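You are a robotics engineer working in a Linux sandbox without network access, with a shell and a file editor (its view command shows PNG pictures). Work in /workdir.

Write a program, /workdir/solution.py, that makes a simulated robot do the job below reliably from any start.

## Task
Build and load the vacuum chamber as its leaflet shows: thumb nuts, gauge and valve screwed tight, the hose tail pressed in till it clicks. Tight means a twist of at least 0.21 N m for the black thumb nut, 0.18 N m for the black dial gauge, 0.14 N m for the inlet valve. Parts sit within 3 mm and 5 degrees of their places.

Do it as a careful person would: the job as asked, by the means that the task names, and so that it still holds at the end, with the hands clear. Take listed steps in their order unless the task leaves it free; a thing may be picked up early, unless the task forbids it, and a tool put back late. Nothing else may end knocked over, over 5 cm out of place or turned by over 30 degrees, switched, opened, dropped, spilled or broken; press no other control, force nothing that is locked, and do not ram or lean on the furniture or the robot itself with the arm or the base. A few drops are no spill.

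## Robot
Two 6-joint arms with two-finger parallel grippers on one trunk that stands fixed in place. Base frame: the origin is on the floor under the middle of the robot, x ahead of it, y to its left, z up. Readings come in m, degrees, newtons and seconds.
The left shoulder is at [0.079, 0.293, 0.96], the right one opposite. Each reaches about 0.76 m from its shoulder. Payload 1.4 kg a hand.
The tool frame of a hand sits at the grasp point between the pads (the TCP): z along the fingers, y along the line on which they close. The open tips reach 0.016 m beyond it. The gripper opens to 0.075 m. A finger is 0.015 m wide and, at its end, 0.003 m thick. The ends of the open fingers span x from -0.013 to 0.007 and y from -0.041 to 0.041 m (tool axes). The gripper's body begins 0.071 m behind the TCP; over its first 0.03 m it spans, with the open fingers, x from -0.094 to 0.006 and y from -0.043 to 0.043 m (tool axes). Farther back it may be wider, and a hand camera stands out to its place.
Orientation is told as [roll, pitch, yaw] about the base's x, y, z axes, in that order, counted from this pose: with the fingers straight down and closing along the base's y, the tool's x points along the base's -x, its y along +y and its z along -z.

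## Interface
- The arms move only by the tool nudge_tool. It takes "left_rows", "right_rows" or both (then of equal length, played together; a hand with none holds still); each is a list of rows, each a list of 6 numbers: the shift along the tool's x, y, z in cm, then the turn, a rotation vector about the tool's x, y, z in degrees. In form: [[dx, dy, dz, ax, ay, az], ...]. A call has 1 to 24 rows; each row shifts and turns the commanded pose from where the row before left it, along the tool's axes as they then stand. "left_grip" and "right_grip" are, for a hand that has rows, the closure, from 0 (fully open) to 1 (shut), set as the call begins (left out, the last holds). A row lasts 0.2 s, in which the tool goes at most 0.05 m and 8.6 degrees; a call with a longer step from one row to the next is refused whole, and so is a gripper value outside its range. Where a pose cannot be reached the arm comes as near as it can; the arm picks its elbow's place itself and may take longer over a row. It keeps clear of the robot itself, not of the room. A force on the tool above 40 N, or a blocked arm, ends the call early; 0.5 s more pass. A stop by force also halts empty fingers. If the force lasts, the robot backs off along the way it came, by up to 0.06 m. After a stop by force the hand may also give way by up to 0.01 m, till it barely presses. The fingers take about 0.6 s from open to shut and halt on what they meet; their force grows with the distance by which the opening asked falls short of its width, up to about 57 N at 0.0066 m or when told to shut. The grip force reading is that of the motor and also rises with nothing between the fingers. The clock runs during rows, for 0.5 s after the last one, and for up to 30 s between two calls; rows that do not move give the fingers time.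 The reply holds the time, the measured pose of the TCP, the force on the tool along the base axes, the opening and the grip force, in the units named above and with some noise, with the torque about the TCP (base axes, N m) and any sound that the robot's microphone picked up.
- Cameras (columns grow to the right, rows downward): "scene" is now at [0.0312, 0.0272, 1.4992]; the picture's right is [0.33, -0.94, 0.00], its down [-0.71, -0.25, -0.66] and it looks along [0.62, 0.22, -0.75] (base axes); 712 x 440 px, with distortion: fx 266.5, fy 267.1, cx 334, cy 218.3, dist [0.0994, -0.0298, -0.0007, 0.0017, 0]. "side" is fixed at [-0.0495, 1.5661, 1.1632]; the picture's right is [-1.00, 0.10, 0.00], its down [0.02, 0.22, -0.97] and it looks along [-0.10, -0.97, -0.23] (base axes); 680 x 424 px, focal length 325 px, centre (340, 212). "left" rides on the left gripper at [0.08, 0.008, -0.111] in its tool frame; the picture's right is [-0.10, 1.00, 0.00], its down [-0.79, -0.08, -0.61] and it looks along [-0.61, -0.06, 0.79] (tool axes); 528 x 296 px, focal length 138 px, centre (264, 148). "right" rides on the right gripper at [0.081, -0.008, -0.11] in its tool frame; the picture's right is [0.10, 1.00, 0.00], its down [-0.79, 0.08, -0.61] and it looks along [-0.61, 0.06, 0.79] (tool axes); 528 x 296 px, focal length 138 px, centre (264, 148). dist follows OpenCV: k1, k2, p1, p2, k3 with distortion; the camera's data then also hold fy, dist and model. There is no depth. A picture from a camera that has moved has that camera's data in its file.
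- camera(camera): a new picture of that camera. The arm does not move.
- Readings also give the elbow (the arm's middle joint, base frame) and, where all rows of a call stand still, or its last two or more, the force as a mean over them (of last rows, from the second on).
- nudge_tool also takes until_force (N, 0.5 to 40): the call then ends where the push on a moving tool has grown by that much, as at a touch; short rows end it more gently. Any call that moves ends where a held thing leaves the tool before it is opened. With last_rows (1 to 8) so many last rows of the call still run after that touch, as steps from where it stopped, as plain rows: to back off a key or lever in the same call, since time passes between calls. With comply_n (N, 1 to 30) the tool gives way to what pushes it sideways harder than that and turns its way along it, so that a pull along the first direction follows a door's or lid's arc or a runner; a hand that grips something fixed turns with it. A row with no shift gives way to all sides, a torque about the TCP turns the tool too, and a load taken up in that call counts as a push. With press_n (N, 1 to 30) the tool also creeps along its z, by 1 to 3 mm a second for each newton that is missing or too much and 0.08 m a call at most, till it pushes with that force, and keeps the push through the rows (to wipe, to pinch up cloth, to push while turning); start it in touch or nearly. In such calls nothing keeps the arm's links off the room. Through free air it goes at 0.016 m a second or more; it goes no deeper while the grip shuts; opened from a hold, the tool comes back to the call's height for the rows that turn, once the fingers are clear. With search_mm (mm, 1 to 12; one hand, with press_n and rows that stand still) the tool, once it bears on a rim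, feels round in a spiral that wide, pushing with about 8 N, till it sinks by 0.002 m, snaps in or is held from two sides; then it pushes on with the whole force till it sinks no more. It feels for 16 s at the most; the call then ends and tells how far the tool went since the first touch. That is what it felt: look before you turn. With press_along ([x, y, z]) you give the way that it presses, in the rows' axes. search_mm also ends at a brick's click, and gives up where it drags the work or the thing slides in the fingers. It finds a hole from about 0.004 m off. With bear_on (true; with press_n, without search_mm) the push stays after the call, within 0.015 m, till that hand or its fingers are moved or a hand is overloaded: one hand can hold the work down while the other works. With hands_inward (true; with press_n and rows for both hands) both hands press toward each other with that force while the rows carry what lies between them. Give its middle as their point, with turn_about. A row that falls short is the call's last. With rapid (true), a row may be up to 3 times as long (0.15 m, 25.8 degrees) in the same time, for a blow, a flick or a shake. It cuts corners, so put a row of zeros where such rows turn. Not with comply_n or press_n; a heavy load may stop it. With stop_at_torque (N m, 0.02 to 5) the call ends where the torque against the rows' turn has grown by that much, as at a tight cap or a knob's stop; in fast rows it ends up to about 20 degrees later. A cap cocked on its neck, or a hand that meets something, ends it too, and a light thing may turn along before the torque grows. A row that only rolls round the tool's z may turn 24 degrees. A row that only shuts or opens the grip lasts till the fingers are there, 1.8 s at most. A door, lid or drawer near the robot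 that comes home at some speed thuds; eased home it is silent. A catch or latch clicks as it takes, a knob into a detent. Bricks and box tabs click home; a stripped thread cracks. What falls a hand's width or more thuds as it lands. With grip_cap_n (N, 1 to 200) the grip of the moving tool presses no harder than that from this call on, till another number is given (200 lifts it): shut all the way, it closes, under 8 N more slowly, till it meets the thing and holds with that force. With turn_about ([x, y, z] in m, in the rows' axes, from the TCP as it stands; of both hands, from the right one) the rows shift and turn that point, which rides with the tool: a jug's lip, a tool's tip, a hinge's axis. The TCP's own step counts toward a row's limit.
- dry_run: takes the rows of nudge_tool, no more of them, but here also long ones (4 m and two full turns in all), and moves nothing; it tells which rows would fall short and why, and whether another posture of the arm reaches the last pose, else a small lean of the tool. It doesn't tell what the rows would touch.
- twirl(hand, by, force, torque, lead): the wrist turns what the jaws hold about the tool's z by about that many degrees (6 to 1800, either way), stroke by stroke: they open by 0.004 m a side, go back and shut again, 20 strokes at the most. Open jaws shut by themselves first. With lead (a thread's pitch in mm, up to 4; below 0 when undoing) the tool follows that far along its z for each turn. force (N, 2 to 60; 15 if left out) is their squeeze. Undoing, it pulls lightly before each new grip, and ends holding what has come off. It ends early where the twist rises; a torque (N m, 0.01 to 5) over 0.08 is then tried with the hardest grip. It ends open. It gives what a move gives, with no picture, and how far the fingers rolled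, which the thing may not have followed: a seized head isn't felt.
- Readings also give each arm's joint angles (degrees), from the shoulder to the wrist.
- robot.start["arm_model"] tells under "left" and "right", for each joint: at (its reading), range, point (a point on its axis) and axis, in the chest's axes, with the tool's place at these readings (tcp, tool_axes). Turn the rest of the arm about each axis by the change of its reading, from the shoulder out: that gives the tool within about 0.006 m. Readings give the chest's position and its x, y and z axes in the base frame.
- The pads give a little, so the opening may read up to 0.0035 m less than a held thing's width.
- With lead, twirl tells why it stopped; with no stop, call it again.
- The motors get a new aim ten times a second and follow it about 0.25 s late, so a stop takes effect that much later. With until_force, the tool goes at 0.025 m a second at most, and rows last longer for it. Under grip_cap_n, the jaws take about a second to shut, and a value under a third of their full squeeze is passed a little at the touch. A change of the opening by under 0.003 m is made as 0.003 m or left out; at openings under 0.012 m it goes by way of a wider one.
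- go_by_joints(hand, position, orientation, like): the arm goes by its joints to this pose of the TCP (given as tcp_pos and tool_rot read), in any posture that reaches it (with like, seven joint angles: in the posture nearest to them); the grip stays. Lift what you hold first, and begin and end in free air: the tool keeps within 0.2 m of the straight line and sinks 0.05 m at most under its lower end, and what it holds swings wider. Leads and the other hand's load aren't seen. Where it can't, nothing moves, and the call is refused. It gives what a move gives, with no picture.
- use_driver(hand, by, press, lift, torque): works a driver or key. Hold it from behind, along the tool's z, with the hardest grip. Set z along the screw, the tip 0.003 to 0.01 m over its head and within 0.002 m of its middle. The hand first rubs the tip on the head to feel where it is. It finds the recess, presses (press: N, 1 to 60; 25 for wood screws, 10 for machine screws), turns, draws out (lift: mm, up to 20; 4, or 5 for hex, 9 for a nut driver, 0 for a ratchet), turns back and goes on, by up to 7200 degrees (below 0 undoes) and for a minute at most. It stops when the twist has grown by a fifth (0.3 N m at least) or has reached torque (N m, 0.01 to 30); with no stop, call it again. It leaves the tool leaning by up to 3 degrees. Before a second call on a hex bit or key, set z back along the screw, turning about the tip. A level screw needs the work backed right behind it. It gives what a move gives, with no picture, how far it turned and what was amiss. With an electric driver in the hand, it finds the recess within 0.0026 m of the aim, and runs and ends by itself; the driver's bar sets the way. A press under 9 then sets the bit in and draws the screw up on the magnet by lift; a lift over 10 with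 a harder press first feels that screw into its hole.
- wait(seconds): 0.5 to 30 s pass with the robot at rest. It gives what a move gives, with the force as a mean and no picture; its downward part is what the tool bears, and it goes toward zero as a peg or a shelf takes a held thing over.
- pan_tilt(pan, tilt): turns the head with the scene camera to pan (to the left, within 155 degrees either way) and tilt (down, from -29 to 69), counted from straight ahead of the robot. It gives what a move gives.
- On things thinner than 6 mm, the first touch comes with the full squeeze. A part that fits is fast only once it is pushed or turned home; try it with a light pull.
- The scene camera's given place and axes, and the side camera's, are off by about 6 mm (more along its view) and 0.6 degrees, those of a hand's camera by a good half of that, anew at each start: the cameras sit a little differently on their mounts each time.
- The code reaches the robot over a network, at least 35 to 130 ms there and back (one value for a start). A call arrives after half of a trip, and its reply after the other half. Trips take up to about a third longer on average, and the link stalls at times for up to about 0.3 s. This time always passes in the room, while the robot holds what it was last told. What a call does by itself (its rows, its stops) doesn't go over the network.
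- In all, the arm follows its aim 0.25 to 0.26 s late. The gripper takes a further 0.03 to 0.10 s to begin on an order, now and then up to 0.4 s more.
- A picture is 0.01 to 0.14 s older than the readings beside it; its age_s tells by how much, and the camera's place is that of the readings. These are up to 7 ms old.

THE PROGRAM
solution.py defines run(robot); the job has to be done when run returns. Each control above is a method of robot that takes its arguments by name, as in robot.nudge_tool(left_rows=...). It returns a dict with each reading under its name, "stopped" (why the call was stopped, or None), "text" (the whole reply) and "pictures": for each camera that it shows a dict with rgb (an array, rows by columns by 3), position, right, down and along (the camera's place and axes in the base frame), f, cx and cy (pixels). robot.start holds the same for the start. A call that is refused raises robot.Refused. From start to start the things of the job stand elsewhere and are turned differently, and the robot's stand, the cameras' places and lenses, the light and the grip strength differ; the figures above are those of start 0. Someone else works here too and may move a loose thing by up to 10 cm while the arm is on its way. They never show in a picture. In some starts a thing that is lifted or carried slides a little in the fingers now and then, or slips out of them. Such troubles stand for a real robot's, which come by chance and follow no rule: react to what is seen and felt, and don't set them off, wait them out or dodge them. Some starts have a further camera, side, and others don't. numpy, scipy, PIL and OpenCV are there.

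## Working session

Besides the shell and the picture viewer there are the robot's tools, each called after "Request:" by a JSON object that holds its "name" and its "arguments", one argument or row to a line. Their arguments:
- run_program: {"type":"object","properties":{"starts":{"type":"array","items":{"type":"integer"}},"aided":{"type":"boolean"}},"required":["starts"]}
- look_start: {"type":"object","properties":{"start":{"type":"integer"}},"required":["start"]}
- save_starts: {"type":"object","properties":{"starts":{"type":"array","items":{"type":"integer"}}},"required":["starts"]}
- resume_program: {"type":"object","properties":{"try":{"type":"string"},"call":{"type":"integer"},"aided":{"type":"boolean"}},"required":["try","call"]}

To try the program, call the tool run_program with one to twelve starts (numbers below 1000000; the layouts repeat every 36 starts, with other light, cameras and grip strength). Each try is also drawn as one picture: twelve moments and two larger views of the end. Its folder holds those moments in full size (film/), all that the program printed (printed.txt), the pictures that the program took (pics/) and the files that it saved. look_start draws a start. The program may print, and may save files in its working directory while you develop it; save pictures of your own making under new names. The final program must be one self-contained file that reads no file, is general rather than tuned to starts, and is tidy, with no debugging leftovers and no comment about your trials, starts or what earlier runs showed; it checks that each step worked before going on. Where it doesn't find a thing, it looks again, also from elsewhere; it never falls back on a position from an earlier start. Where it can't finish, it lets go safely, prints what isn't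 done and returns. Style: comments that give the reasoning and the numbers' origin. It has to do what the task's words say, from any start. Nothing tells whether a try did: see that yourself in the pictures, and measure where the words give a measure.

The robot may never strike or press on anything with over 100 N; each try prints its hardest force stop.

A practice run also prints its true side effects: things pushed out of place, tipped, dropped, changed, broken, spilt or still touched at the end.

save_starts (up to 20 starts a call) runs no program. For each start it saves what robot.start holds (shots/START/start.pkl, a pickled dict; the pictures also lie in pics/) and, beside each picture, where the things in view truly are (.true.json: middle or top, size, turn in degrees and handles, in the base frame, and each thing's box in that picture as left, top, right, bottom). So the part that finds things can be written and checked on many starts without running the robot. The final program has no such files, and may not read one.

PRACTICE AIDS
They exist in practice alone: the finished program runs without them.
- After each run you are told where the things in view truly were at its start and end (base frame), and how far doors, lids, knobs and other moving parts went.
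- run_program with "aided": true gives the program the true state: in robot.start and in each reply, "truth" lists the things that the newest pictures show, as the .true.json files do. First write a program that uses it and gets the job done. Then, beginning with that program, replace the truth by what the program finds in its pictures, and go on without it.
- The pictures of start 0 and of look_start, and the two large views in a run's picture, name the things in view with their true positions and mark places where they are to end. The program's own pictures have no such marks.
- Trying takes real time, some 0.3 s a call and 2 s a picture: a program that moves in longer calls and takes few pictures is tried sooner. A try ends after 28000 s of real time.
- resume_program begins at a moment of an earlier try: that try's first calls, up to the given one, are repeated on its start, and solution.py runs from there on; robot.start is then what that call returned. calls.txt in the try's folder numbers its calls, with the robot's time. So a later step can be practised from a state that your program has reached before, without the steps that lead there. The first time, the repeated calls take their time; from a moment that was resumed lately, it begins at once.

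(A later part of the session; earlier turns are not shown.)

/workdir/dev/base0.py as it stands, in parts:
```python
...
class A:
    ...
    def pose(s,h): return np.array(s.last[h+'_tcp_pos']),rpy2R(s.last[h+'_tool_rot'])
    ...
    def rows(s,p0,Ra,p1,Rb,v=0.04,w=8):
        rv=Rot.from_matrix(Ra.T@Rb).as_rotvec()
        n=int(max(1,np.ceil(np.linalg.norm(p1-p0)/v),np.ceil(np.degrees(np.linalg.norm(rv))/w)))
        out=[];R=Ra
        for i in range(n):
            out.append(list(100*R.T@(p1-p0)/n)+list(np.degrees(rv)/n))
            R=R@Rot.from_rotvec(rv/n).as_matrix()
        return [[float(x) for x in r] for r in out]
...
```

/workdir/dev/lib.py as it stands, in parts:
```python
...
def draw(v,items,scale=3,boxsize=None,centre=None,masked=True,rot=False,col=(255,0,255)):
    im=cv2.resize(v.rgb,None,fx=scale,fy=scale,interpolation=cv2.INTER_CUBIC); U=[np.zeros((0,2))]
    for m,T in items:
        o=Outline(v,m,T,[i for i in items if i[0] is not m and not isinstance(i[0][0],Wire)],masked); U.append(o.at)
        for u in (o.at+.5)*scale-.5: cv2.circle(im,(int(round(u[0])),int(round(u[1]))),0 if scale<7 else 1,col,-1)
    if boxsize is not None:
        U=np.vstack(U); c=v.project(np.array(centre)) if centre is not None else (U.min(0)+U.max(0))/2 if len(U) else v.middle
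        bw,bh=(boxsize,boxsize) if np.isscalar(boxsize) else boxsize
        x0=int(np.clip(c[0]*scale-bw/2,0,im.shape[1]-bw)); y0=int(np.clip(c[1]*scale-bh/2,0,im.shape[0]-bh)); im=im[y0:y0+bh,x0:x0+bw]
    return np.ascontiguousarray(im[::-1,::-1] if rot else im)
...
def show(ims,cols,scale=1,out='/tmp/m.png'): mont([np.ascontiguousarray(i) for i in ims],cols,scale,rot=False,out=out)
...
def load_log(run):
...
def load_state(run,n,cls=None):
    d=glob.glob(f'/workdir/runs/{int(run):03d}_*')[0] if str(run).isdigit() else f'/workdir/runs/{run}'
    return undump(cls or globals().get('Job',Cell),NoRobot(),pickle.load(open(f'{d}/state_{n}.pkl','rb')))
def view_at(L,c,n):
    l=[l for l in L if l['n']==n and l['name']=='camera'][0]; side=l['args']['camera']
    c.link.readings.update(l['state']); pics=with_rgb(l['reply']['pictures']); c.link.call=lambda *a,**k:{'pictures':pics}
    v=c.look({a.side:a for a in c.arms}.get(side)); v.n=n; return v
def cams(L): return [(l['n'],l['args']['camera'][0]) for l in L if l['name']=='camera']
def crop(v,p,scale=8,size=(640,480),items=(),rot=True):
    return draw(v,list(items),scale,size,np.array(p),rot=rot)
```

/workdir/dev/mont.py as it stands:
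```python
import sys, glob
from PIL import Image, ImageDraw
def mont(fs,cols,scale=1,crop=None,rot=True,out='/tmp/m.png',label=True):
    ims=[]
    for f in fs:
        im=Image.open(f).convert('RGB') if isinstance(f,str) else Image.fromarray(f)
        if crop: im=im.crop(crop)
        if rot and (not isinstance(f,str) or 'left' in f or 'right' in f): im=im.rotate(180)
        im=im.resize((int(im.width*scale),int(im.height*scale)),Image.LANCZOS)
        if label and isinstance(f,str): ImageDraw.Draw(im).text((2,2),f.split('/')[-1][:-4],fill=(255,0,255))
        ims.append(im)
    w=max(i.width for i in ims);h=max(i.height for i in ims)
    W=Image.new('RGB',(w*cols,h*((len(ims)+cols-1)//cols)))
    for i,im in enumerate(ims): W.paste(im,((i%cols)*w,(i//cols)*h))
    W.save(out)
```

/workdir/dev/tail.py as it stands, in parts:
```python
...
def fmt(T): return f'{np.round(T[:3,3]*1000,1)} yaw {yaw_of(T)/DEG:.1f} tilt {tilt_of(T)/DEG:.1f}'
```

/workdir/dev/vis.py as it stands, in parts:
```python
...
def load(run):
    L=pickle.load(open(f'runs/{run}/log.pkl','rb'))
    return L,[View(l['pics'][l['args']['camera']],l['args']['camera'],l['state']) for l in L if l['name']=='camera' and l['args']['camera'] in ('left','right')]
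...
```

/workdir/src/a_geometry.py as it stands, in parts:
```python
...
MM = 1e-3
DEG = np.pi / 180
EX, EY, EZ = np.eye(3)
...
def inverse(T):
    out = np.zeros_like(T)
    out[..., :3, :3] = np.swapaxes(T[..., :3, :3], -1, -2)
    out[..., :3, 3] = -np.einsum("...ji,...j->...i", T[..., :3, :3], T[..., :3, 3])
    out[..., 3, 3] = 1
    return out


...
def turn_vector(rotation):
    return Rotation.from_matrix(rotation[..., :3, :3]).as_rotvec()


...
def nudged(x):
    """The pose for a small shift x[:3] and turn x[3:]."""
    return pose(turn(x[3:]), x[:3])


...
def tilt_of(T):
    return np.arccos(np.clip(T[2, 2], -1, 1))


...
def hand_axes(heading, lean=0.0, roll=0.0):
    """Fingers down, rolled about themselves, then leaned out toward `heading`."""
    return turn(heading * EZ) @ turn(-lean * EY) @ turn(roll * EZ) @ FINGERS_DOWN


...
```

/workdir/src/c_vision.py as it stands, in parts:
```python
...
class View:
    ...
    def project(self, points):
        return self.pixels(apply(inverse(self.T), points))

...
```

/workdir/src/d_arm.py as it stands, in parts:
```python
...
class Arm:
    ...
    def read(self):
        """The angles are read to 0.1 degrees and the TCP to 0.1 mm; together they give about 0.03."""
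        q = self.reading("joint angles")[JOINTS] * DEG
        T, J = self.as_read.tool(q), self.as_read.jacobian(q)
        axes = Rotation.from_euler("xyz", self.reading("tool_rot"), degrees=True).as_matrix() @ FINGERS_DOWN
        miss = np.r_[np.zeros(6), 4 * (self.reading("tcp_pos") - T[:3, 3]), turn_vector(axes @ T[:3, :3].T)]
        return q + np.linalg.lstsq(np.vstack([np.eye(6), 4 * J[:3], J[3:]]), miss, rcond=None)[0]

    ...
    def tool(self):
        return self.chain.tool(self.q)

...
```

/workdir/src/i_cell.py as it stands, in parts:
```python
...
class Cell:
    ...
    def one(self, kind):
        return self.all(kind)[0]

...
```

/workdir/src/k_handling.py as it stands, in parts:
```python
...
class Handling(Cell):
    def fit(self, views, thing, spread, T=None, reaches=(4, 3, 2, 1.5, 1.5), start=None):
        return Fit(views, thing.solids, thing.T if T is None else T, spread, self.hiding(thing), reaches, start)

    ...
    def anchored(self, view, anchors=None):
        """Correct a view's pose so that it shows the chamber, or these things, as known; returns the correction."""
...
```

```bash
cd /workdir && python - <<'EOF'
import pickle,numpy as np
L=pickle.load(open('/workdir/runs/034_start9/log.pkl','rb')); ck=0; w=0; rows=[]
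for l in L[1:]:
    c=l['reply'].get('clock',ck); a=l['args']; n=len(a.get('left_rows',a.get('right_rows',[])))
    rows.append((l['n'],l['name']=='camera',n,c-ck,l['wall']-w,a.get('left_grip',a.get('right_grip',0)))); ck=c; w=l['wall']
R=np.array(rows,float)
for r in R[(R[:,0]>=672)&(R[:,0]<=682)]: print(r.round(2))
for a,b in ((0,34),(34,117),(117,293),(293,455),(455,599),(599,661),(661,722),(916,1130),(1130,1230),(1230,1289),(1373,1418)):
    S=R[(R[:,0]>a)&(R[:,0]<=b)]; cam=S[S[:,1]==1]; mv=S[S[:,1]==0]; g=mv[mv[:,5]>.99]; o=mv[mv[:,5]<=.99]
    print(a,b,'cams',len(cam),'wall',cam[:,4].sum().round(),'| moves',len(mv),'rows s',(mv[:,2].sum()*.2).round(),'sim',mv[:,3].sum().round(),'| grip sim/wall',g[:,3].sum().round(),g[:,4].sum().round(),'open',o[:,3].sum().round(),o[:,4].sum().round())
print('cams',R[:,1].sum(),R[R[:,1]==1,4].sum())
EOF
```

```text
[6.72e+02 0.00e+00 8.00e+00 2.30e+00 3.30e+00 3.90e-01]
[673.     0.    24.     6.6   38.41   1.  ]
[674.     0.    11.     2.8   21.46   1.  ]
[675.     0.     1.     1.     4.89   1.  ]
[6.76e+02 0.00e+00 2.40e+01 5.70e+00 6.73e+00 3.90e-01]
[6.77e+02 0.00e+00 8.00e+00 2.30e+00 1.79e+00 3.90e-01]
[678.     0.    24.     6.6   45.91   1.  ]
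[679.     0.    11.     2.8   28.63   1.  ]
[680.     0.     1.     0.8    7.03   1.  ]
[6.810e+02 0.000e+00 2.400e+01 5.700e+00 1.035e+01 3.900e-01]
[6.82e+02 0.00e+00 8.00e+00 2.20e+00 3.06e+00 3.90e-01]
0 34 cams 15 wall 10.0 | moves 19 rows s 56.0 sim 71.0 | grip sim/wall 0.0 0.0 open 71.0 82.0
34 117 cams 13 wall 8.0 | moves 70 rows s 115.0 sim 208.0 | grip sim/wall 68.0 150.0 open 140.0 329.0
117 293 cams 52 wall 40.0 | moves 124 rows s 204.0 sim 320.0 | grip sim/wall 181.0 464.0 open 138.0 248.0
293 455 cams 43 wall 27.0 | moves 119 rows s 188.0 sim 297.0 | grip sim/wall 141.0 338.0 open 156.0 269.0
455 599 cams 28 wall 18.0 | moves 116 rows s 176.0 sim 269.0 | grip sim/wall 206.0 869.0 open 63.0 131.0
599 661 cams 10 wall 6.0 | moves 52 rows s 86.0 sim 124.0 | grip sim/wall 103.0 491.0 open 21.0 36.0
661 722 cams 1 wall 0.0 | moves 60 rows s 158.0 sim 213.0 | grip sim/wall 112.0 827.0 open 100.0 145.0
916 1130 cams 30 wall 16.0 | moves 184 rows s 419.0 sim 582.0 | grip sim/wall 336.0 2535.0 open 246.0 482.0
1130 1230 cams 26 wall 15.0 | moves 74 rows s 109.0 sim 176.0 | grip sim/wall 100.0 372.0 open 76.0 109.0
1230 1289 cams 3 wall 1.0 | moves 56 rows s 164.0 sim 215.0 | grip sim/wall 125.0 726.0 open 90.0 116.0
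1373 1418 cams 9 wall 6.0 | moves 36 rows s 59.0 sim 90.0 | grip sim/wall 49.0 192.0 open 40.0 64.0
cams 261.0 166.54227709770203
```

```bash
cd /workdir && cat > dev/moves.py <<'EOF'
"""python dev/moves.py RUN a b [words]: when things moved (truth)"""
import pickle,sys,numpy as np
L=pickle.load(open(f'/workdir/runs/{sys.argv[1]}/log.pkl','rb')); a,b=int(sys.argv[2]),int(sys.argv[3]); W=sys.argv[4:]; last={}
for l in L:
    out=[]
    for t in l['reply'].get('truth') or []:
        k=t['name']; v=np.r_[t['centre'][:2],t['foot_top_z'][0],t['tilt']/2000]; old=last.setdefault(k,[])
        if not any(np.abs(v-o).max()<.0016 for o in old[-12:]):
            if old and (not W or any(w in k for w in W)): out.append(f"{k.split()[-1]} {np.round(v[:3]*1000).astype(int)} y{t['yaw']:.0f} t{t['tilt']}")
            old.append(v)
    if out and a<=l['n']<=b: print(l['n'],'; '.join(out))
EOF
python dev/moves.py 034_start3 60 190 base washer| head -30; sed -n '/^  75 /,/^ 106 /p' runs/034_start3/notes.txt | sed -E 's/ +/ /g' | cut -c1-150; echo; python dev/moves.py 034_start2 1 400 washer | head
```

```text
86 base [619  28 740] y-94 t0
87 base [604  22 740] y-95 t0
88 base [588  16 740] y-95 t0
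89 base [578  12 740] y-96 t0
90 base [564   7 740] y-96 t0
91 base [551   4 740] y-97 t0; washer [ 447 -177  766] y-89 t0; washer [ 448 -233  766] y-89 t0; washer [ 448 -289  766] y-89 t0
92 base [537   1 740] y-97 t0; washer [ 437 -184  766] y-87 t0; washer [ 439 -239  766] y-87 t0; washer [ 442 -295  766] y-87 t0
93 base [523  -1 740] y-98 t0; washer [ 427 -190  766] y-85 t0; washer [ 432 -246  766] y-85 t0; washer [ 437 -302  766] y-85 t0
94 base [509  -5 740] y-98 t0; washer [ 418 -197  766] y-83 t0; washer [ 425 -252  766] y-83 t0; washer [ 432 -308  766] y-83 t0
95 base [497  -8 740] y-98 t0; washer [ 414 -200  766] y-82 t0; washer [ 422 -256  766] y-82 t0; washer [ 429 -311  766] y-82 t0
96 base [479 -13 740] y-99 t0; washer [ 412 -202  766] y-82 t0; washer [ 420 -257  766] y-82 t0
97 base [467 -16 740] y-99 t0
 75 DRAG right 7.92 52.00 [-167.21 -48.07 -0.25] [ 33.7 -30.62 29.07]
 78 sight base [-2.57 2.27 1.71] 0.25 0.65 0.68
 80 sight base [ 0.38 -0.16 2.54] -0.11 0.54 0.53
 83 sank 0.71 0.20 [0.46 1.64]
 84 sank 0.25 -0.27 [0.23 1.64]
 84 at grasp [ 0.1 0.53 -0.46] [ 0.39 -0.01 0.16]
 85 opening 4.40 52.1
 86 pull [-12.44 -3.78 -0.02 0. 0. 0. ] [-4.99 -3.97 3.41] -1.20 4.20
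 87 pull [-13.69 -4.77 -0.02 0. 0. -0.1 ] [-3.7 -1.24 2.75] -0.35 3.80
 88 pull [-14.61 -5.09 -0.02 0. 0. -0.14] [-0.78 0.96 1.92] -0.12 3.60
 89 pull [-14.8 -4.85 -0.02 0. 0. -0.15] [-5.11 0.98 1.78] 0.30 3.40
 90 pull [-16.08 -4.6 -0.02 0. 0. -0.12] [-3.2 1.27 1.67] 0.12 3.20
 91 pull [-16.88 -4.28 -0.02 0. 0. -0.11] [-1.3 1.09 2.21] -0.09 2.90
 92 pull [-17.21 -4.01 -0.02 0. 0. -0.12] [-0.86 0.4 1.59] -0.32 2.90
 93 pull [-17.42 -3.91 -0.02 0. 0. -0.14] [ 0.07 -0.35 1.6 ] -0.46 2.90
 94 pull [-17.41 -4. -0.02 0. 0. -0.18] [-0.52 0.44 1.12] -0.19 3.20
 95 pull [-17.54 -3.89 -0.02 0. 0. -0.2 ] [-1.36 -0.86 1.29] -0.23 2.90
 96 pull [-17.88 -4.11 -0.02 0. 0. -0.22] [ 2.89 -0. 0.69] -0.20 3.20
 97 pull [-17.15 -4.11 -0.02 0. 0. -0.24] [1.23 0.05 0.64] -0.10 3.20
 101 sight base [ 9. 7.25 -0.52] -1.67 0.40 0.68
 106 BASE [462.7 -12.9 740.2] yaw -95.0 tilt 0.0 [467.1 -17.4 741.8] yaw -99.0 tilt 0.7 0.79

361 washer [442 -34 766] y-85 t0; washer [447 -90 766] y-85 t0; washer [ 452 -145  766] y-85 t0
```

View /workdir/runs/034_start3/film.png

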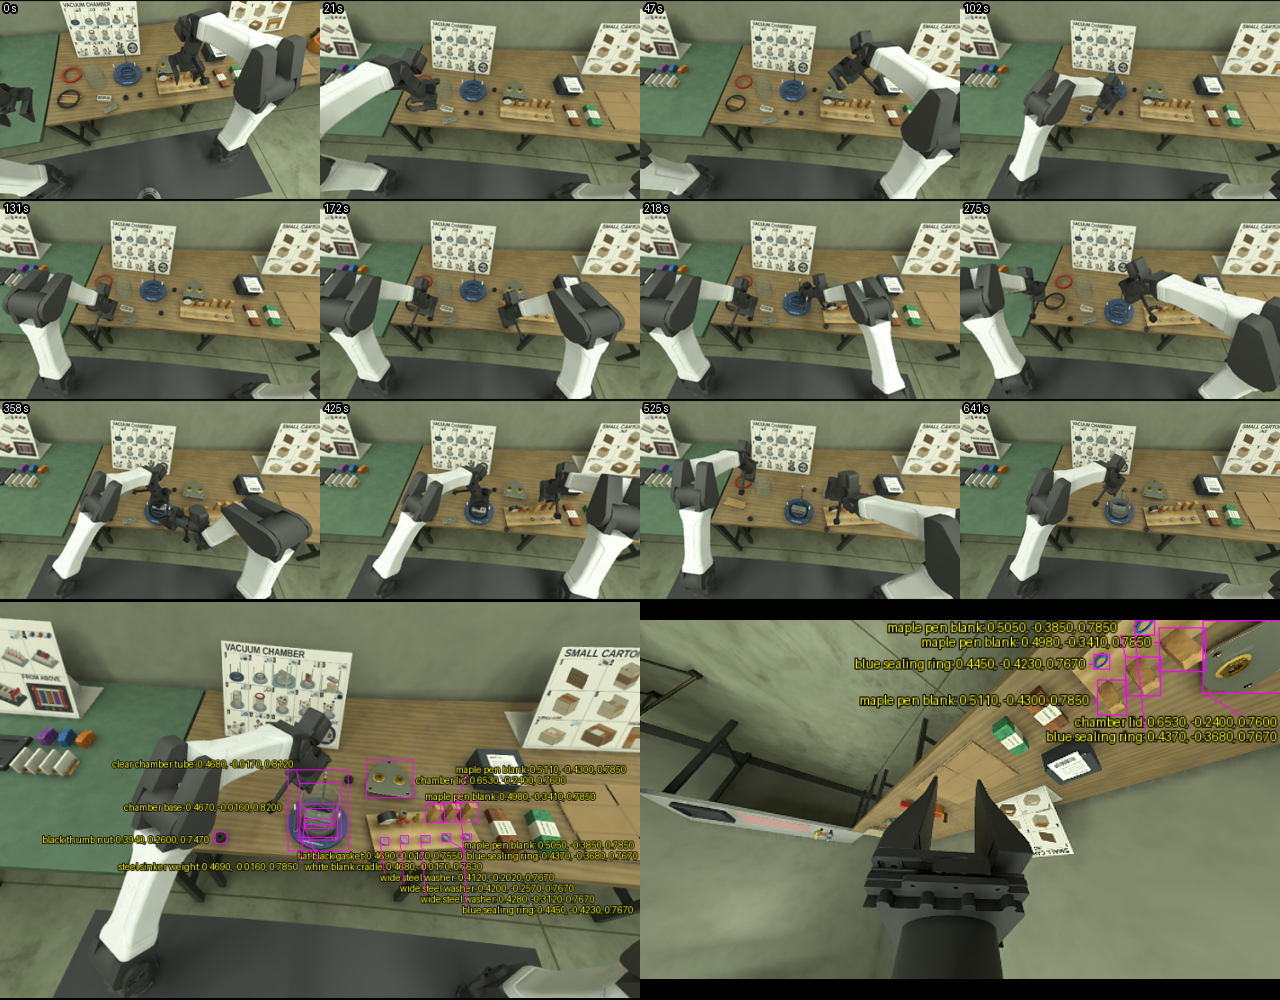

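```bash
cd /workdir && cat > dev/n.sh <<'EOF'
awk -v a=$2 -v b=$3 '$1>=a && $1<=b' runs/$1/notes.txt | grep -vE "${4:-kept|sank|CHECKP}" | sed -E 's/ +/ /g; s/\[ /[/g; s/ \]/]/g' | cut -c1-140
EOF
bash dev/n.sh 034_start4 134 200 "kept|sank|CHECKP"; bash dev/n.sh 034_start4 290 302;  python dev/moves.py 034_start4 130 305 blank cradle
```

```text
 134 anchor left [-1.33 -2.52 0.09] [-0.23 0.33 0.56] 0.74 0.67
 134 anchor right [0.67 1.86 1.24] [0.18 0.47 0.07] 0.74 0.72
 134 SITS cradle [-0.55 0.84 0.53] [0.6 -0.39 -0.05] 0.79 0.82
 134 PLAN blank right 1.59 30.00 [180. 270.]
 136 anchor right [-0.75 -2.82 0.6] [0.11 0.32 -0.23] 0.68 0.79
 136 sight blank [-0.46 -0.04 -0.01] 1.74 0.82 0.82
 138 anchor right [-0.5 -2.91 0.42] [0.14 0.33 -0.26] 0.69 0.83
 138 sight blank [-1.19 -0.45 -0.01] -1.40 0.80 0.82
 141 at grasp [-0.16 0.45 0.44] [-0.22 0.37 1.18]
 142 opening 19.50 24.9
 144 held [0.45 -0.13 -0.31] [-0.06 -2.93 0.42] 0.96 0.48 19.50
 148 watch 4.29 False [-92.11 125.3 79.97]
 150 anchor right [0.87 3.15 2.36] [0.69 0.48 0.12] 0.91 0.68
 150 target [-0.61 0.56 0.14] 0.89 0.89
 150 held [0.21 -0.11 -0.16] [0.1 0.16 0.41] 0.94 0.48 19.50
 153 anchor right [1.6 2.26 2.95] [0.64 0.27 -0.18] 0.89 0.72
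 153 anchor left [0.91 -0.12 -1.91] [0.02 -0.15 0.27] 0.63 0.35
 153 target [-0.43 0. 1.03] 0.87 0.76
 153 held [2.99 -0.11 -1.13] [0.61 2.4 0.05] 0.87 0.78 19.50
 153 miss [2.89 -1.07] -0.27 askew 2.42 above 1.95
 157 anchor right [0.95 2.37 2.22] [0.65 0.37 -0.22] 0.88 0.72
 157 anchor left [1.23 -0.08 -1.94] [-0.06 0. 0.69] 0.64 0.35
 157 target [-0.54 -0.06 0.92] 0.88 0.75
 157 held [2.28 -0.13 -1.16] [0.91 1.46 -0.08] 0.74 0.78 19.50
 157 miss [-0.73 -0.57] 0.23 askew 1.72 above 1.94
 164 under 0.63 at [0.48 1.35 0.01] [0.33 1.18]
 165 under 0.40 at [0.6 1.16 0.04] [0.5 1.05]
 166 under 0.37 at [0.71 0.93 0.03] [0.62 0.83]
 167 under 0.37 at [0.36 1.1 -0.01] [0.27 1.]
 168 under 0.37 at [0.36 1.1 -0.01] [0.27 1.]
 169 under 0.37 at [0.28 1.17 -0.01] [0.19 1.07]
 170 under 0.38 at [0.29 1.11 -0.01] [0.2 1.01]
 171 under 0.44 at [0.36 0.92 -0.01] [0.25 0.8]
 172 under 0.61 at [-0.53 -1.29 -0.06] [-0.68 -1.45]
 173 under 0.56 at [-0.27 -0.99 -0.06] [-0.4 -1.14]
 174 under 0.29 at [0.27 0.59 -0.05] [0.2 0.51]
 175 under 0.82 at [-1.64 -1.45 -0.01] [-1.84 -1.67]
 176 under 1.09 at [-1.17 -0.7 -0.01] [-1.44 -1.]
 177 under 1.26 at [-0.41 -0.29 -0.02] [-0.72 -0.63]
 178 under 1.15 at [-0.15 -0.3 -0.02] [-0.43 -0.61]
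 179 under 1.19 at [-0.14 -0.02 0.05] [-0.43 -0.34]
 183 anchor right [1.02 2.82 3.41] [0.6 0.24 -0.09] 0.91 0.72
 183 anchor left [0.7 0.04 -1.76] [0.04 -0.12 0.22] 0.61 0.36
 183 target [-0.32 -1.08 0.98] 0.87 0.74
 183 held [2.78 -0.26 -2.25] [1.25 0.98 0.15] 0.77 0.78 19.50
 183 miss [1.46 -1.88] 0.13 askew 0.80 above 1.57
 190 anchor right [0.77 2.69 2.99] [0.53 0.28 -0.03] 0.90 0.71
 190 anchor left [0.7 0.01 -1.81] [0.02 -0.12 0.22] 0.60 0.37
 190 target [-0.31 -1.03 1.] 0.91 0.74
 190 held [3.02 -0.15 -1.68] [0.12 3.17 0.04] 0.77 0.80 19.50
 190 miss [-0.84 2.35] 0.17 askew 2.17 above 1.83
 193 anchor right [0.93 2.76 2.98] [0.61 0.29 -0.11] 0.89 0.72
 193 anchor left [0.61 0.12 -1.7] [0.03 -0.11 0.2] 0.59 0.37
 193 target [-0.32 -1.07 0.97] 0.88 0.74
 193 held [2.96 -0.16 -1.8] [0.91 1.48 0.31] 0.79 0.78 19.50
 193 miss [1.08 -1.76] -0.33 askew 0.25 above 2.12
 197 anchor right [1.1 2.59 3.04] [0.66 0.36 -0.16] 0.90 0.71
 197 anchor left [0.62 0.06 -1.74] [0.01 -0.1 0.2] 0.60 0.37
 197 target [-0.34 -1.06 0.98] 0.88 0.75
 197 held [3.01 -0.19 -0.96] [0.52 2.27 0.16] 0.80 0.79 19.50
 197 miss [-0.78 0.83] 0.17 askew 1.21 above 2.68
 200 under 0.62 at [0.06 -0.25 -0.02] [-0.09 -0.41]
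 290 anchor right [0.25 3.03 2.4] [0.67 0.51 0.17] 0.94 0.71
 290 anchor left [0.13 -2.27 -0.39] [-0.2 0.38 -0.2] 0.60 0.46
 290 SITS blank [-0.67 -0.39 -0.86] [0.38 0.5 -2.13] 0.94 0.58
 290 PLAN blank right 2.16 18.00 [180. 270.]
 292 anchor right [-0.14 -4.19 0.24] [0.12 -0.3 0.02] 0.75 0.90
 292 sight blank [-0.91 -0.86 -0.01] 2.70 0.95 0.82
 294 anchor right [-0.29 -4.08 -0.13] [0.17 -0.17 0.04] 0.76 0.86
 294 sight blank [-0.24 -0.16 0.] 0.08 0.86 0.59
 297 at grasp [0.71 0.76 0.29] [-0.03 -0.62 -0.1]
 298 opening 19.20 25.3
 300 held [0.25 -0.21 0.22] [-0.59 1.52 0.24] 0.84 0.53 19.20
 301 ~ stopped in row 6 (right hand): the held thing left the tool; the commanded pose is now the measured one
 301 GAVE UP blank the right arm was stopped: stopped in row 6 (right hand): the held thing left the tool; the commanded pose is now the mea
143 blank [ 434 -240  767] y-90 t1
147 blank [425  64 860] y-5 t5
148 blank [407 103 857] y4 t4
151 blank [405 106 775] y5 t3
155 blank [408 106 775] y4 t4
164 blank [408 105 773] y4 t4
172 blank [407 103 772] y4 t4
181 blank [407 103 776] y4 t2
184 blank [407  99 775] y4 t3
185 blank [406 101 775] y5 t3
186 blank [409 104 776] y5 t3; blank [ 435 -285  745] y-91 t0; blank [ 434 -330  745] y-91 t0
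202 blank [405 103 773] y5 t2
229 blank [407 104 780] y4 t2
233 blank [409 104 780] y4 t2
242 blank [409 106 778] y5 t2
243 blank [404 101 777] y5 t1
247 blank [406 103 769] y5 t1
248 blank [406 103 767] y5 t1
249 blank [406 102 757] y5 t1
263 blank [ 432 -285  768] y-91 t1
265 blank [429  37 854] y-7 t4
266 blank [407  81 857] y3 t3
270 blank [409  80 771] y3 t3; blank [ 434 -330  745] y-91 t0
273 blank [410  81 781] y4 t1
278 blank [409  79 775] y4 t1
283 blank [408  78 769] y4 t1
285 blank [408  78 757] y4 t1
299 blank [ 431 -329  766] y-88 t1
301 blank [ 504 -272  740] y75 t90
```

```bash
cd /workdir && ls runs/034_start4/*.pkl | tr '\n' ' ' | sed 's/runs.034_start4.state_//g'; rm -f /tmp/m.png; cat > /tmp/y.py <<'EOF'
exec(open('/workdir/dev/lib.py').read())
L=load_log('034_start4'); c=load_state('034_start4',197); arm=c.arms[1]
V=[view_at(L,c,n) for n in (196,197)]; cor=[c.anchored(v) for v in V]
T=cor[0]@arm.tool@arm.in_hand; print(fmt(T),fmt(c.one('cradle').T),fmt(c.one('base').T))
items=[(arm.held.solids,T),(c.one('cradle').solids,c.one('cradle').T),(c.one('base').solids,c.one('base').T)]
show([crop(v,T[:3,3]+.02*EZ,5,(640,560),it) for it in ((),items) for v in V],2)
EOF
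python /tmp/y.py
```

```text
runs/034_start4/log.pkl 103.pkl 112.pkl 116.pkl 124.pkl 134.pkl 144.pkl 151.pkl 157.pkl 197.pkl 240.pkl 254.pkl 264.pkl 270.pkl 280.pkl 290.pkl 300.pkl 314.pkl 320.pkl 334.pkl 34.pkl 342.pkl 353.pkl 358.pkl 419.pkl 497.pkl 569.pkl 73.pkl 81.pkl 90.pkl 95.pkl     anchor right [1.1  2.59 3.04] [ 0.66  0.36 -0.16] 0.90 0.71
    anchor left [ 0.64  0.03 -1.75] [ 0.01 -0.11  0.21] 0.61 0.37
[410.  105.2 776.9] yaw -176.0 tilt 1.1 [410.3  81.4 754.2] yaw -85.9 tilt 0.1 [410.6  82.4 740.4] yaw -86.7 tilt 0.1
```

View /tmp/m.png

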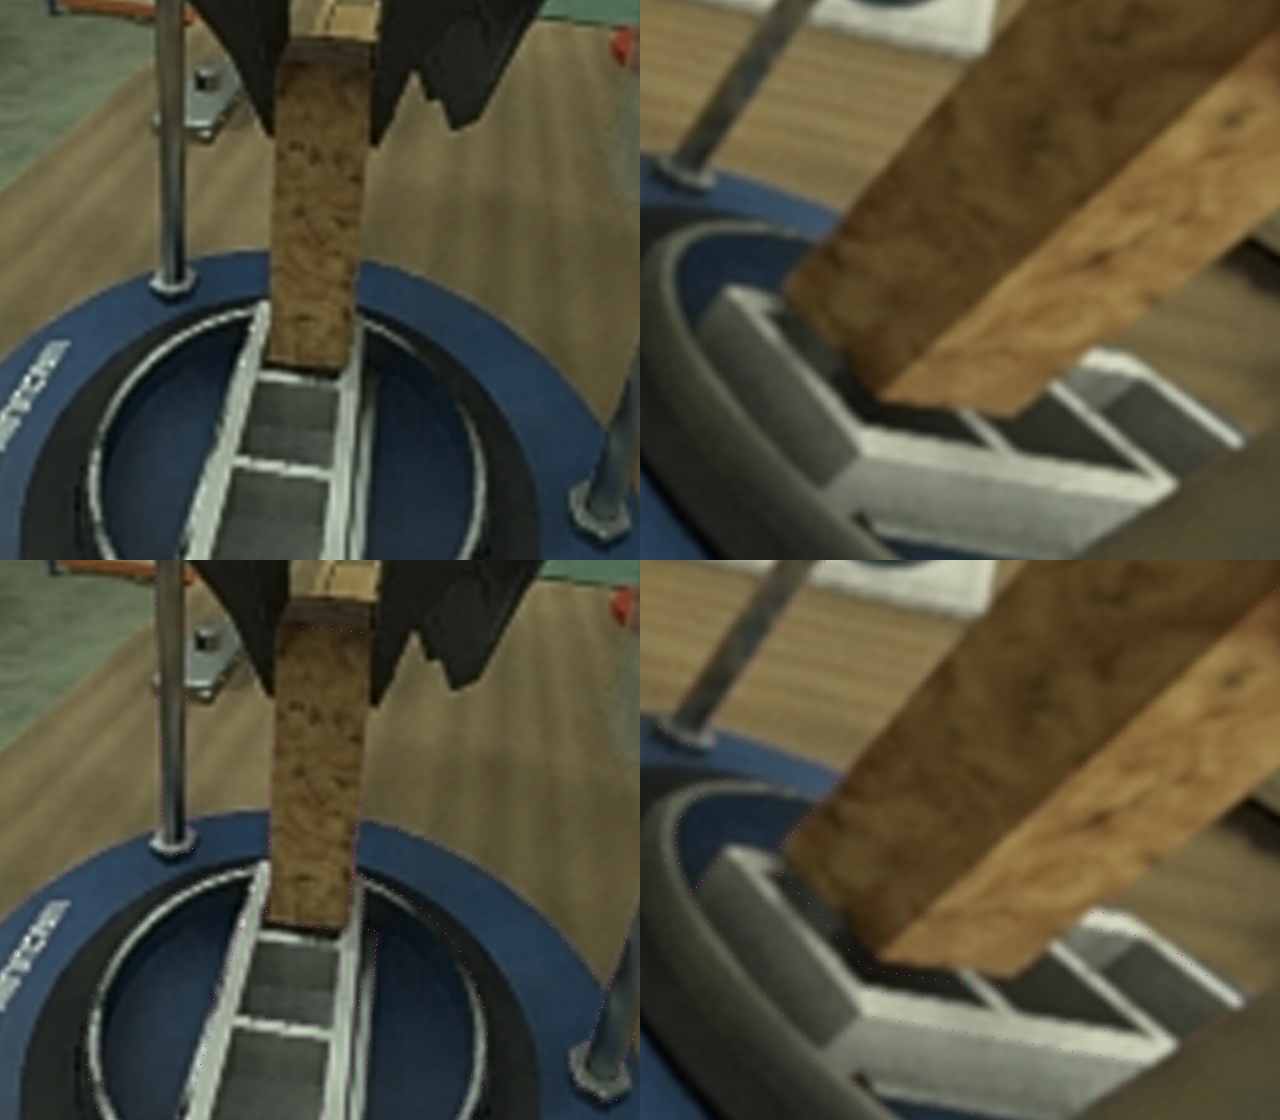

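```bash
cd /workdir && sed -i 's/0 if scale<7 else 1,col/0 if scale<4 else 1,col/' dev/lib.py; rm -f /tmp/m.png; cat > /tmp/y.py <<'EOF'
exec(open('/workdir/dev/lib.py').read())
L=load_log('034_start4'); c=load_state('034_start4',197); arm=c.arms[1]
V=[view_at(L,c,n) for n in (196,197)]; cor=[c.anchored(v) for v in V]
T=cor[0]@arm.tool@arm.in_hand; cr=c.one('cradle')
for v in V: print('eye',(v.T[:3,3]-T[:3,3])*1000,v.project(T[:3,3]))
for vs in (V[:1],V[1:],V):
    f=c.fit(vs,arm.held,(3,3,3,3,3,3),T,(8,6,4,3,2,1.5,1.5)); print('blank',(f.T[:3,3]-T[:3,3])*1000,turn_vector(f.T@inverse(T))/DEG,f.match,tilt_of(f.T)/DEG)
    g=c.fit(vs,cr,(3,3,3,1,1,1),None,(4,3,2,1.5,1.5)); print('  cradle',(g.T[:3,3]-cr.T[:3,3])*1000,turn_vector(g.T@inverse(cr.T))/DEG,g.match)
print('in hand change', (inverse(cor[0]@arm.tool)@f.T)[:3,3]*1000,arm.in_hand[:3,3]*1000,arm.as_taken[:3,3]*1000,inverse(arm.grasp.T)[:3,3]*1000)
items=[(arm.held.solids,T),(cr.solids,cr.T),(c.one('base').solids,c.one('base').T)]
show([draw(V[1],items,2,rot=True)],1)
EOF
python /tmp/y.py
```

```text
    anchor right [1.1  2.59 3.04] [ 0.66  0.36 -0.16] 0.90 0.71
    anchor left [ 0.64  0.03 -1.75] [ 0.01 -0.11  0.21] 0.61 0.37
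eye [  18.9  -135.89  134.86] [269.19  97.3 ]
eye [-94.99 126.04  88.92] [113.57  75.75]
blank [ 0.89 -3.63  0.48] [-2.57 -0.89  1.03] 0.8661855582987223 3.7258943831053837
  cradle [-0.08 -0.24  0.19] [-0.04 -0.01  0.29] 0.9238363178345413
blank [-0.64  0.85 -2.15] [0.33 0.33 0.16] 0.7692270585067158 0.6824116285041687
  cradle [-0.38  0.69  0.59] [-0.05 -0.23 -0.48] 0.9580991724278481
blank [ 0.04 -0.07 -0.09] [-0.54 -0.34  0.15] 0.7890357598504965 1.7559723647111904
  cradle [0.11 0.07 0.1 ] [ 0.19 -0.44 -0.06] 0.8892115563898111
in hand change [31.29  0.21 70.47] [31.18  0.24 70.42] [30.98 -0.19 69.35] [34.52 -0.   66.51]
```

View /tmp/m.png

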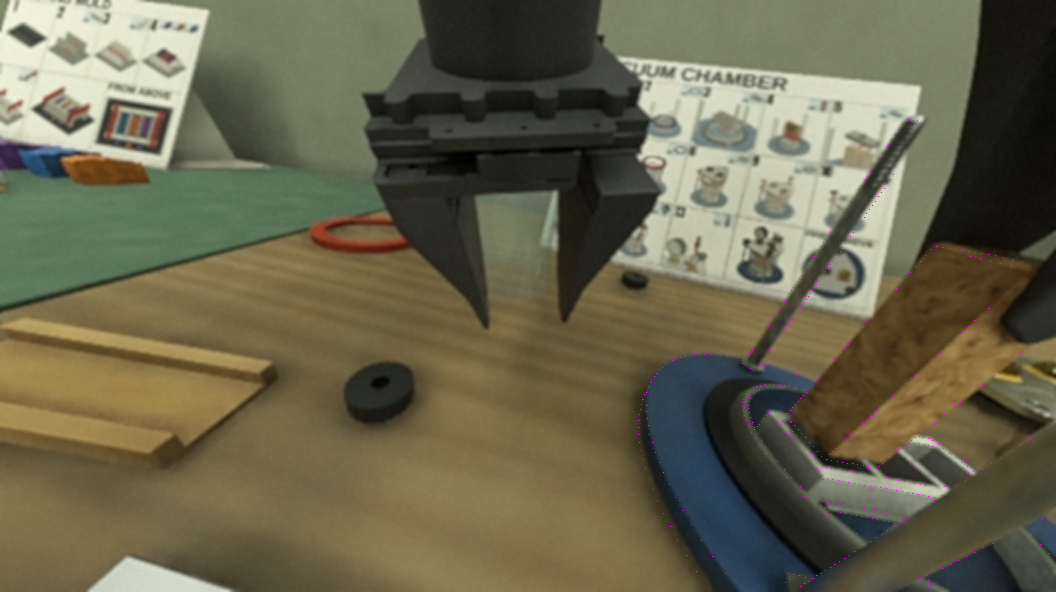

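```bash
cd /workdir && cat > dev/lined.py <<'EOF'
exec(open('/workdir/dev/lib.py').read())
import re
def lined(run,kinds):
    """(state, views, notes of the pecks that followed) at each line-up"""
    L=load_log(run); N=open(f'/workdir/runs/{run}/notes.txt').read().split('\n')
    for i,l in enumerate(N):
        m=re.match(r' *(\d+) CHECKPOINT lined up (.*) wall',l)
        if m and m[2] in kinds:
            n=int(m[1]); P=[]
            for k in N[i+1:]:
                if 'under' in k: P.append([float(x) for x in re.findall(r'-?\d+\.\d*',k)])
                elif 'anchor' in k or 'CHECKP' in k: break
            c=load_state(run,n); arm=[a for a in c.arms if a.held][0]; C=[x for x in cams(L) if x[0]<=n]
            ns=[C[-2][0],C[-1][0]] if C[-1][1]!=arm.side[0] else [C[-1][0]]
            yield n,c,arm,[view_at(L,c,k) for k in ns],np.array(P),L
def note(*a): pass
EOF
cat > /tmp/y.py <<'EOF'
exec(open('/workdir/dev/lined.py').read())
for s in map(int,sys.argv[1:]):
  for n,c,arm,V,P,L in lined(f'034_start{s}',['blank']):
    cor=[c.anchored(v) for v in V]; tool=cor[0]@arm.tool; T=tool@arm.in_hand
    pads=inverse(arm.as_taken)@pose(hand_axes(0,arm.grasp.lean).T,(0,0,10*MM)); to=np.kron(np.eye(2),pads[:3,:3]); to[:3,3:]=np.cross(pads[:3,3],pads[:3,:3].T).T
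    sp=to*np.array([2,.7,2,.7,5,.7])*np.repeat([MM,DEG],3)
    F=[c.fit(V,arm.held,sp@sp.T,tool@arm.as_taken,start=T@pads@nudged(np.r_[x*MM,0,z*MM,0,a*DEG,0])@inverse(pads),reaches=(3,2,1.5,1.5)) for x,z,a in [(0,0,0),(0,0,2.5),(0,0,-2.5),(0,2,0),(0,-2,0),(2,0,0),(-2,0,0)]]
    b=max(F,key=lambda f:f.match); tt=[t['tilt'] for t in c.link.readings['truth'] if 'blank' in t['name'] and t['foot_top_z'][0]>.765]
    print(s,n,f'lean {arm.grasp.lean/DEG:.0f}','match',np.round([f.match for f in F],2),'d',((b.T[:3,3]-T[:3,3])*1000).round(1),f'tilt {tilt_of(T)/DEG:.1f}->{tilt_of(b.T)/DEG:.1f} true',tt,'pecks',len(P),P[-1,:3] if len(P) else '')
EOF
(OMP_NUM_THREADS=1 python /tmp/y.py 1 4 2 > /tmp/a.txt & OMP_NUM_THREADS=1 python /tmp/y.py 6 9 14 16 > /tmp/b.txt; wait); cat /tmp/a.txt /tmp/b.txt
```

```text
1 183 lean 24 match [0.84 0.85 0.85 0.85 0.84 0.84 0.85] d [-0. -0.  0.] tilt 1.5->1.5 true [2] pecks 1 [ 5.39 -0.45  0.71]
1 217 lean 12 match [0.89 0.89 0.89 0.89 0.84 0.89 0.89] d [-0. -0.  0.] tilt 0.8->0.9 true [1] pecks 2 [7.78 1.48 1.65]
4 157 lean 30 match [0.78 0.75 0.79 0.85 0.73 0.8  0.78] d [ 1.  -1.6  2. ] tilt 1.5->3.6 true [4] pecks 16 [ 1.19 -0.14 -0.02]
4 197 lean 30 match [0.79 0.84 0.79 0.84 0.74 0.79 0.79] d [ 0.8 -1.3  2. ] tilt 1.1->3.0 true [3] pecks 16 [ 2.37 -0.96  1.81]
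4 240 lean 30 match [0.91 0.9  0.9  0.89 0.78 0.9  0.9 ] d [ 0. -0.  0.] tilt 1.1->1.4 true [2] pecks 1 [5.42 0.79 0.57]
4 280 lean 24 match [0.87 0.87 0.87 0.87 0.87 0.5  0.87] d [ 0. -0. -0.] tilt 0.3->0.3 true [1] pecks 1 [5.45 0.25 1.12]
2 204 lean 42 match [0.5  0.47 0.5  0.46 0.5  0.84 0.45] d [2.6 0.3 0.2] tilt 1.0->0.9 true [1] pecks 16 [-0.4   1.25  0.93]
2 234 lean 42 match [0.48 0.43 0.57 0.48 0.48 0.88 0.44] d [2.6 0.4 1.3] tilt 0.4->0.4 true [1] pecks 16 [-0.96 -0.28  0.17]
2 278 lean 42 match [0.51 0.45 0.5  0.5  0.55 0.85 0.44] d [2.7 0.3 0.1] tilt 0.6->0.5 true [1] pecks 16 [0.66 0.72 0.38]
6 188 lean 30 match [0.85 0.84 0.85 0.85 0.82 0.85 0.84] d [ 0. -0.  0.] tilt 0.2->0.7 true [0] pecks 2 [ 5.36  0.29 -0.27]
6 223 lean 24 match [0.89 0.59 0.52 0.89 0.85 0.61 0.62] d [-0. -0.  0.] tilt 1.9->2.0 true [2] pecks 1 [8.61 2.17 1.93]
6 277 lean 12 match [0.93 0.93 0.93 0.93 0.84 0.71 0.48] d [ 0.  0. -0.] tilt 0.7->0.7 true [0] pecks 2 [6.74 1.15 1.34]
9 210 lean 30 match [0.91 0.91 0.91 0.91 0.79 0.91 0.91] d [ 0.  -0.1  0.1] tilt 0.7->0.7 true [1] pecks 1 [7.43 1.43 0.32]
9 248 lean 24 match [0.88 0.88 0.88 0.88 0.88 0.88 0.71] d [-0.  0. -0.] tilt 0.8->0.8 true [1] pecks 1 [7.17 1.12 0.67]
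9 279 lean 18 match [0.84 0.84 0.84 0.84 0.84 0.84 0.84] d [ 0. -0. -0.] tilt 1.5->1.5 true [2] pecks 1 [5.98 0.41 0.49]
14 201 lean 36 match [0.42 0.54 0.37 0.52 0.4  0.32 0.8 ] d [-3.5 -0.3  0.1] tilt 1.0->0.2 true [1] pecks 16 [ 3.21 -1.03 -1.39]
14 233 lean 36 match [0.46 0.49 0.47 0.47 0.48 0.43 0.73] d [-3.3 -0.3  2.3] tilt 0.2->0.2 true [1] pecks 16 [ 1.98  1.76 -0.45]
14 267 lean 36 match [0.45 0.61 0.48 0.49 0.45 0.37 0.67] d [-2.7 -0.3  2.3] tilt 0.4->0.6 true [1] pecks 16 [ 1.52 -0.5  -1.03]
14 323 lean 36 match [0.86 0.48 0.85 0.86 0.84 0.86 0.86] d [-0.  0. -0.] tilt 0.4->0.5 true [1] pecks 1 [ 5.65 -0.02  0.19]
14 360 lean 30 match [0.91 0.91 0.92 0.91 0.89 0.91 0.64] d [-0. -0.  0.] tilt 1.2->1.2 true [2] pecks 1 [ 5.   -0.86  0.41]
16 166 lean 30 match [0.87 0.87 0.87 0.87 0.77 0.87 0.87] d [ 0. -0.  0.] tilt 1.0->1.1 true [1] pecks 2 [6.12 0.8  0.7 ]
16 202 lean 24 match [0.84 0.53 0.84 0.84 0.85 0.69 0.61] d [-0.1  0.   0.1] tilt 0.8->0.7 true [1] pecks 1 [6.11 0.55 0.74]
16 239 lean 12 match [0.88 0.86 0.88 0.88 0.85 0.75 0.6 ] d [-0.1  0.   0.1] tilt 0.8->0.8 true [1] pecks 4 [9.63 1.21 2.09]
```

```bash
cd /workdir && cat > /tmp/y.py <<'EOF'
import re,numpy as np,collections
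np.set_printoptions(precision=1,suppress=True,linewidth=200)
R=collections.defaultdict(list)
for s in (1,2,3,4,6,9,14,16):
    H=[]
    for l in open(f'/workdir/runs/034_start{s}/notes.txt'):
        m=re.match(r' *\d+ PLAN (.*) (left|right) \S+ (\S+)',l)
        if m: kind,lean=m[1],m[3]; H=[]
        if ' held [' in l: H.append([float(x) for x in re.findall(r'-?\d+\.\d*',l)])
        if 'lined up' in l and H: R[kind].append((s,lean,np.array(H[0]),np.array(H[-1]),len(H))); H=[]; kind='x'
for k in ('cradle','blank','sinker','tube','lid','valve','gauge','tail'):
    print(k)
    for s,lean,a,b,n in R[k]: print(f'  {s:2d} l{lean[:-3]} pick x{a[0]:5.1f} z{a[2]:5.1f} sw{a[4]:5.1f} m{a[6]:.2f} | end x{b[0]:5.1f} y{b[1]:5.1f} z{b[2]:5.1f} sw{b[4]:5.1f} m{b[6]:.2f} n{n}')
EOF
python /tmp/y.py
```

```text
cradle
   1 l30 pick x  0.2 z -0.1 sw -0.3 m0.82 | end x -0.5 y  0.1 z  0.1 sw  0.5 m0.78 n4
   2 l30 pick x  0.3 z -0.1 sw  0.7 m0.81 | end x  0.0 y  0.1 z  0.1 sw  0.1 m0.70 n4
   3 l30 pick x  0.0 z -0.2 sw  0.1 m0.91 | end x  0.4 y  0.1 z  0.1 sw -0.5 m0.74 n4
   4 l30 pick x  1.1 z  0.5 sw  1.7 m0.70 | end x  0.9 y -0.0 z -0.6 sw -1.4 m0.85 n4
   6 l30 pick x -0.3 z -0.3 sw -0.0 m0.87 | end x -0.7 y  0.0 z  0.4 sw  0.2 m0.92 n4
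   9 l18 pick x  0.4 z -0.2 sw  1.1 m0.78 | end x  0.7 y -0.0 z -0.5 sw -1.1 m0.90 n4
  14 l30 pick x -0.1 z -0.6 sw  1.6 m0.81 | end x  0.4 y -0.0 z -0.1 sw -0.5 m0.86 n4
  16 l30 pick x  0.3 z -0.3 sw  0.6 m0.87 | end x  0.1 y  0.1 z  0.7 sw -0.7 m0.84 n4
blank
   1 l24 pick x  0.1 z -0.4 sw -2.1 m0.90 | end x  1.8 y -0.2 z  0.2 sw  2.2 m0.85 n4
   1 l12 pick x -0.6 z -0.6 sw -1.0 m0.98 | end x  0.6 y  0.1 z  1.2 sw  1.1 m0.88 n4
   2 l42 pick x  0.7 z -0.5 sw  0.2 m0.90 | end x  0.9 y  0.0 z -0.5 sw  0.4 m0.50 n4
   4 l30 pick x  0.5 z -0.3 sw -2.9 m0.96 | end x  2.3 y -0.1 z -1.2 sw  1.5 m0.74 n4
   4 l24 pick x  0.3 z -0.1 sw -2.5 m0.89 | end x  2.8 y -0.2 z -0.7 sw  2.4 m0.87 n4
   6 l30 pick x  0.8 z -0.2 sw -3.3 m0.98 | end x  3.4 y -0.2 z  0.7 sw  3.9 m0.84 n4
   6 l24 pick x  0.4 z -0.3 sw -2.4 m0.86 | end x  2.1 y -0.3 z  0.7 sw  2.4 m0.89 n4
   6 l12 pick x -0.6 z -0.4 sw  2.3 m0.86 | end x  0.4 y  0.5 z -0.5 sw -2.4 m0.94 n5
   9 l30 pick x  0.2 z -0.8 sw -1.9 m0.91 | end x  3.0 y -0.3 z  1.1 sw  2.8 m0.91 n4
   9 l24 pick x  0.4 z -0.2 sw -2.3 m0.87 | end x  2.4 y -0.1 z  0.2 sw  2.8 m0.88 n5
   9 l18 pick x  0.2 z -0.1 sw -1.9 m0.93 | end x  2.1 y -0.0 z  0.1 sw  1.9 m0.83 n4
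  14 l36 pick x -0.2 z -0.7 sw -0.8 m0.90 | end x  0.3 y  0.0 z  1.1 sw -1.4 m0.41 n4
  14 l36 pick x  0.3 z -0.1 sw -3.3 m0.89 | end x  3.8 y  0.2 z  0.1 sw  3.3 m0.86 n4
  14 l30 pick x  0.4 z -0.2 sw -2.6 m0.92 | end x  2.3 y  0.1 z  0.8 sw  2.5 m0.91 n4
  16 l30 pick x  0.1 z -0.3 sw -2.5 m0.98 | end x  2.4 y -0.0 z  1.2 sw  3.3 m0.86 n4
  16 l24 pick x  0.6 z -0.0 sw -2.0 m0.96 | end x  2.6 y -0.1 z  0.2 sw  3.0 m0.82 n4
  16 l12 pick x  0.3 z -0.2 sw -1.3 m0.86 | end x  1.8 y -0.1 z  0.8 sw  1.8 m0.88 n4
sinker
   1 l18 pick x  0.1 z -0.6 sw -0.1 m0.92 | end x -1.0 y  0.3 z  0.5 sw -0.8 m0.73 n4
   2 l18 pick x -0.0 z -0.1 sw  1.7 m0.70 | end x  0.2 y  0.1 z  0.1 sw -0.3 m0.71 n4
   3 l18 pick x  0.4 z  0.0 sw -0.6 m0.92 | end x  0.3 y  0.2 z -0.2 sw -0.4 m0.75 n4
   4 l18 pick x -0.8 z  0.4 sw -0.8 m0.79 | end x  0.4 y  0.4 z  0.4 sw  2.0 m0.65 n5
   6 l18 pick x -0.2 z -0.1 sw -0.3 m0.74 | end x -0.8 y -0.2 z  0.8 sw -0.0 m0.81 n4
   9 l18 pick x  0.3 z -0.6 sw  0.4 m0.72 | end x -0.2 y -0.2 z  0.3 sw -0.1 m0.69 n4
  14 l18 pick x -0.1 z  0.2 sw  0.7 m0.66 | end x -0.8 y  0.4 z  1.0 sw -0.1 m0.68 n4
  16 l30 pick x -0.5 z -0.5 sw  1.2 m0.66 | end x  0.9 y -0.1 z -1.4 sw  0.7 m0.63 n4
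tube
   4 l24 pick x  0.2 z -0.0 sw  0.4 m0.64 | end x -1.7 y  0.7 z  3.2 sw 10.9 m0.38 n8
   6 l36 pick x -1.0 z -0.3 sw  0.5 m0.73 | end x -0.5 y  0.2 z  0.4 sw -0.6 m0.28 n4
   9 l24 pick x  0.8 z -0.3 sw  0.4 m0.69 | end x  0.6 y  0.2 z  0.5 sw  0.4 m0.28 n4
  14 l24 pick x  1.0 z -0.4 sw  0.7 m0.71 | end x -0.3 y -0.6 z  0.8 sw  0.1 m0.29 n4
  16 l24 pick x  1.1 z -0.5 sw  0.3 m0.73 | end x  0.0 y  0.5 z  0.5 sw -0.1 m0.32 n4
lid
   6 l24 pick x  0.3 z -0.1 sw -0.1 m0.95 | end x -0.1 y -0.1 z -0.0 sw  0.5 m0.69 n4
   9 l24 pick x -0.0 z -0.1 sw -0.1 m0.87 | end x  0.1 y -0.1 z -0.2 sw  0.1 m0.46 n4
  14 l42 pick x -0.8 z  0.1 sw -0.5 m0.57 | end x -0.2 y -0.1 z -0.5 sw  0.1 m0.55 n4
  16 l18 pick x -0.4 z -0.2 sw -0.0 m0.83 | end x -1.0 y -0.7 z  1.6 sw  1.4 m0.56 n4
valve
   6 l18 pick x  0.4 z -0.2 sw  0.8 m0.61 | end x -1.6 y  0.1 z  1.6 sw  0.1 m0.59 n4
   9 l24 pick x  0.4 z -0.6 sw  1.6 m0.57 | end x -1.8 y -0.2 z  2.1 sw -0.2 m0.58 n4
  14 l24 pick x -0.0 z -0.6 sw  0.6 m0.58 | end x  0.8 y  0.1 z  0.0 sw  1.5 m0.50 n4
  16 l24 pick x  0.4 z -0.9 sw  0.2 m0.73 | end x -0.5 y  0.1 z  1.4 sw  0.1 m0.55 n4
gauge
   6 l24 pick x -0.0 z -1.1 sw -2.8 m0.79 | end x -0.5 y  0.5 z -0.4 sw -0.1 m0.57 n4
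   9 l30 pick x  0.3 z -0.9 sw -2.2 m0.71 | end x -0.6 y  0.7 z -0.4 sw  0.2 m0.66 n4
  16 l24 pick x -0.2 z -0.6 sw -0.9 m0.53 | end x -0.2 y  0.1 z  0.7 sw  0.7 m0.53 n6
tail
   9 l30 pick x -0.1 z -0.4 sw -0.3 m0.68 | end x -0.6 y -0.2 z  0.1 sw -5.4 m0.66 n4
  14 l24 pick x -0.6 z -0.9 sw  1.2 m0.83 | end x  0.3 y  0.3 z -0.2 sw -4.3 m0.66 n4
  16 l24 pick x  0.7 z  0.5 sw -4.0 m0.58 | end x  0.3 y -0.3 z -1.1 sw  2.3 m0.68 n4
```

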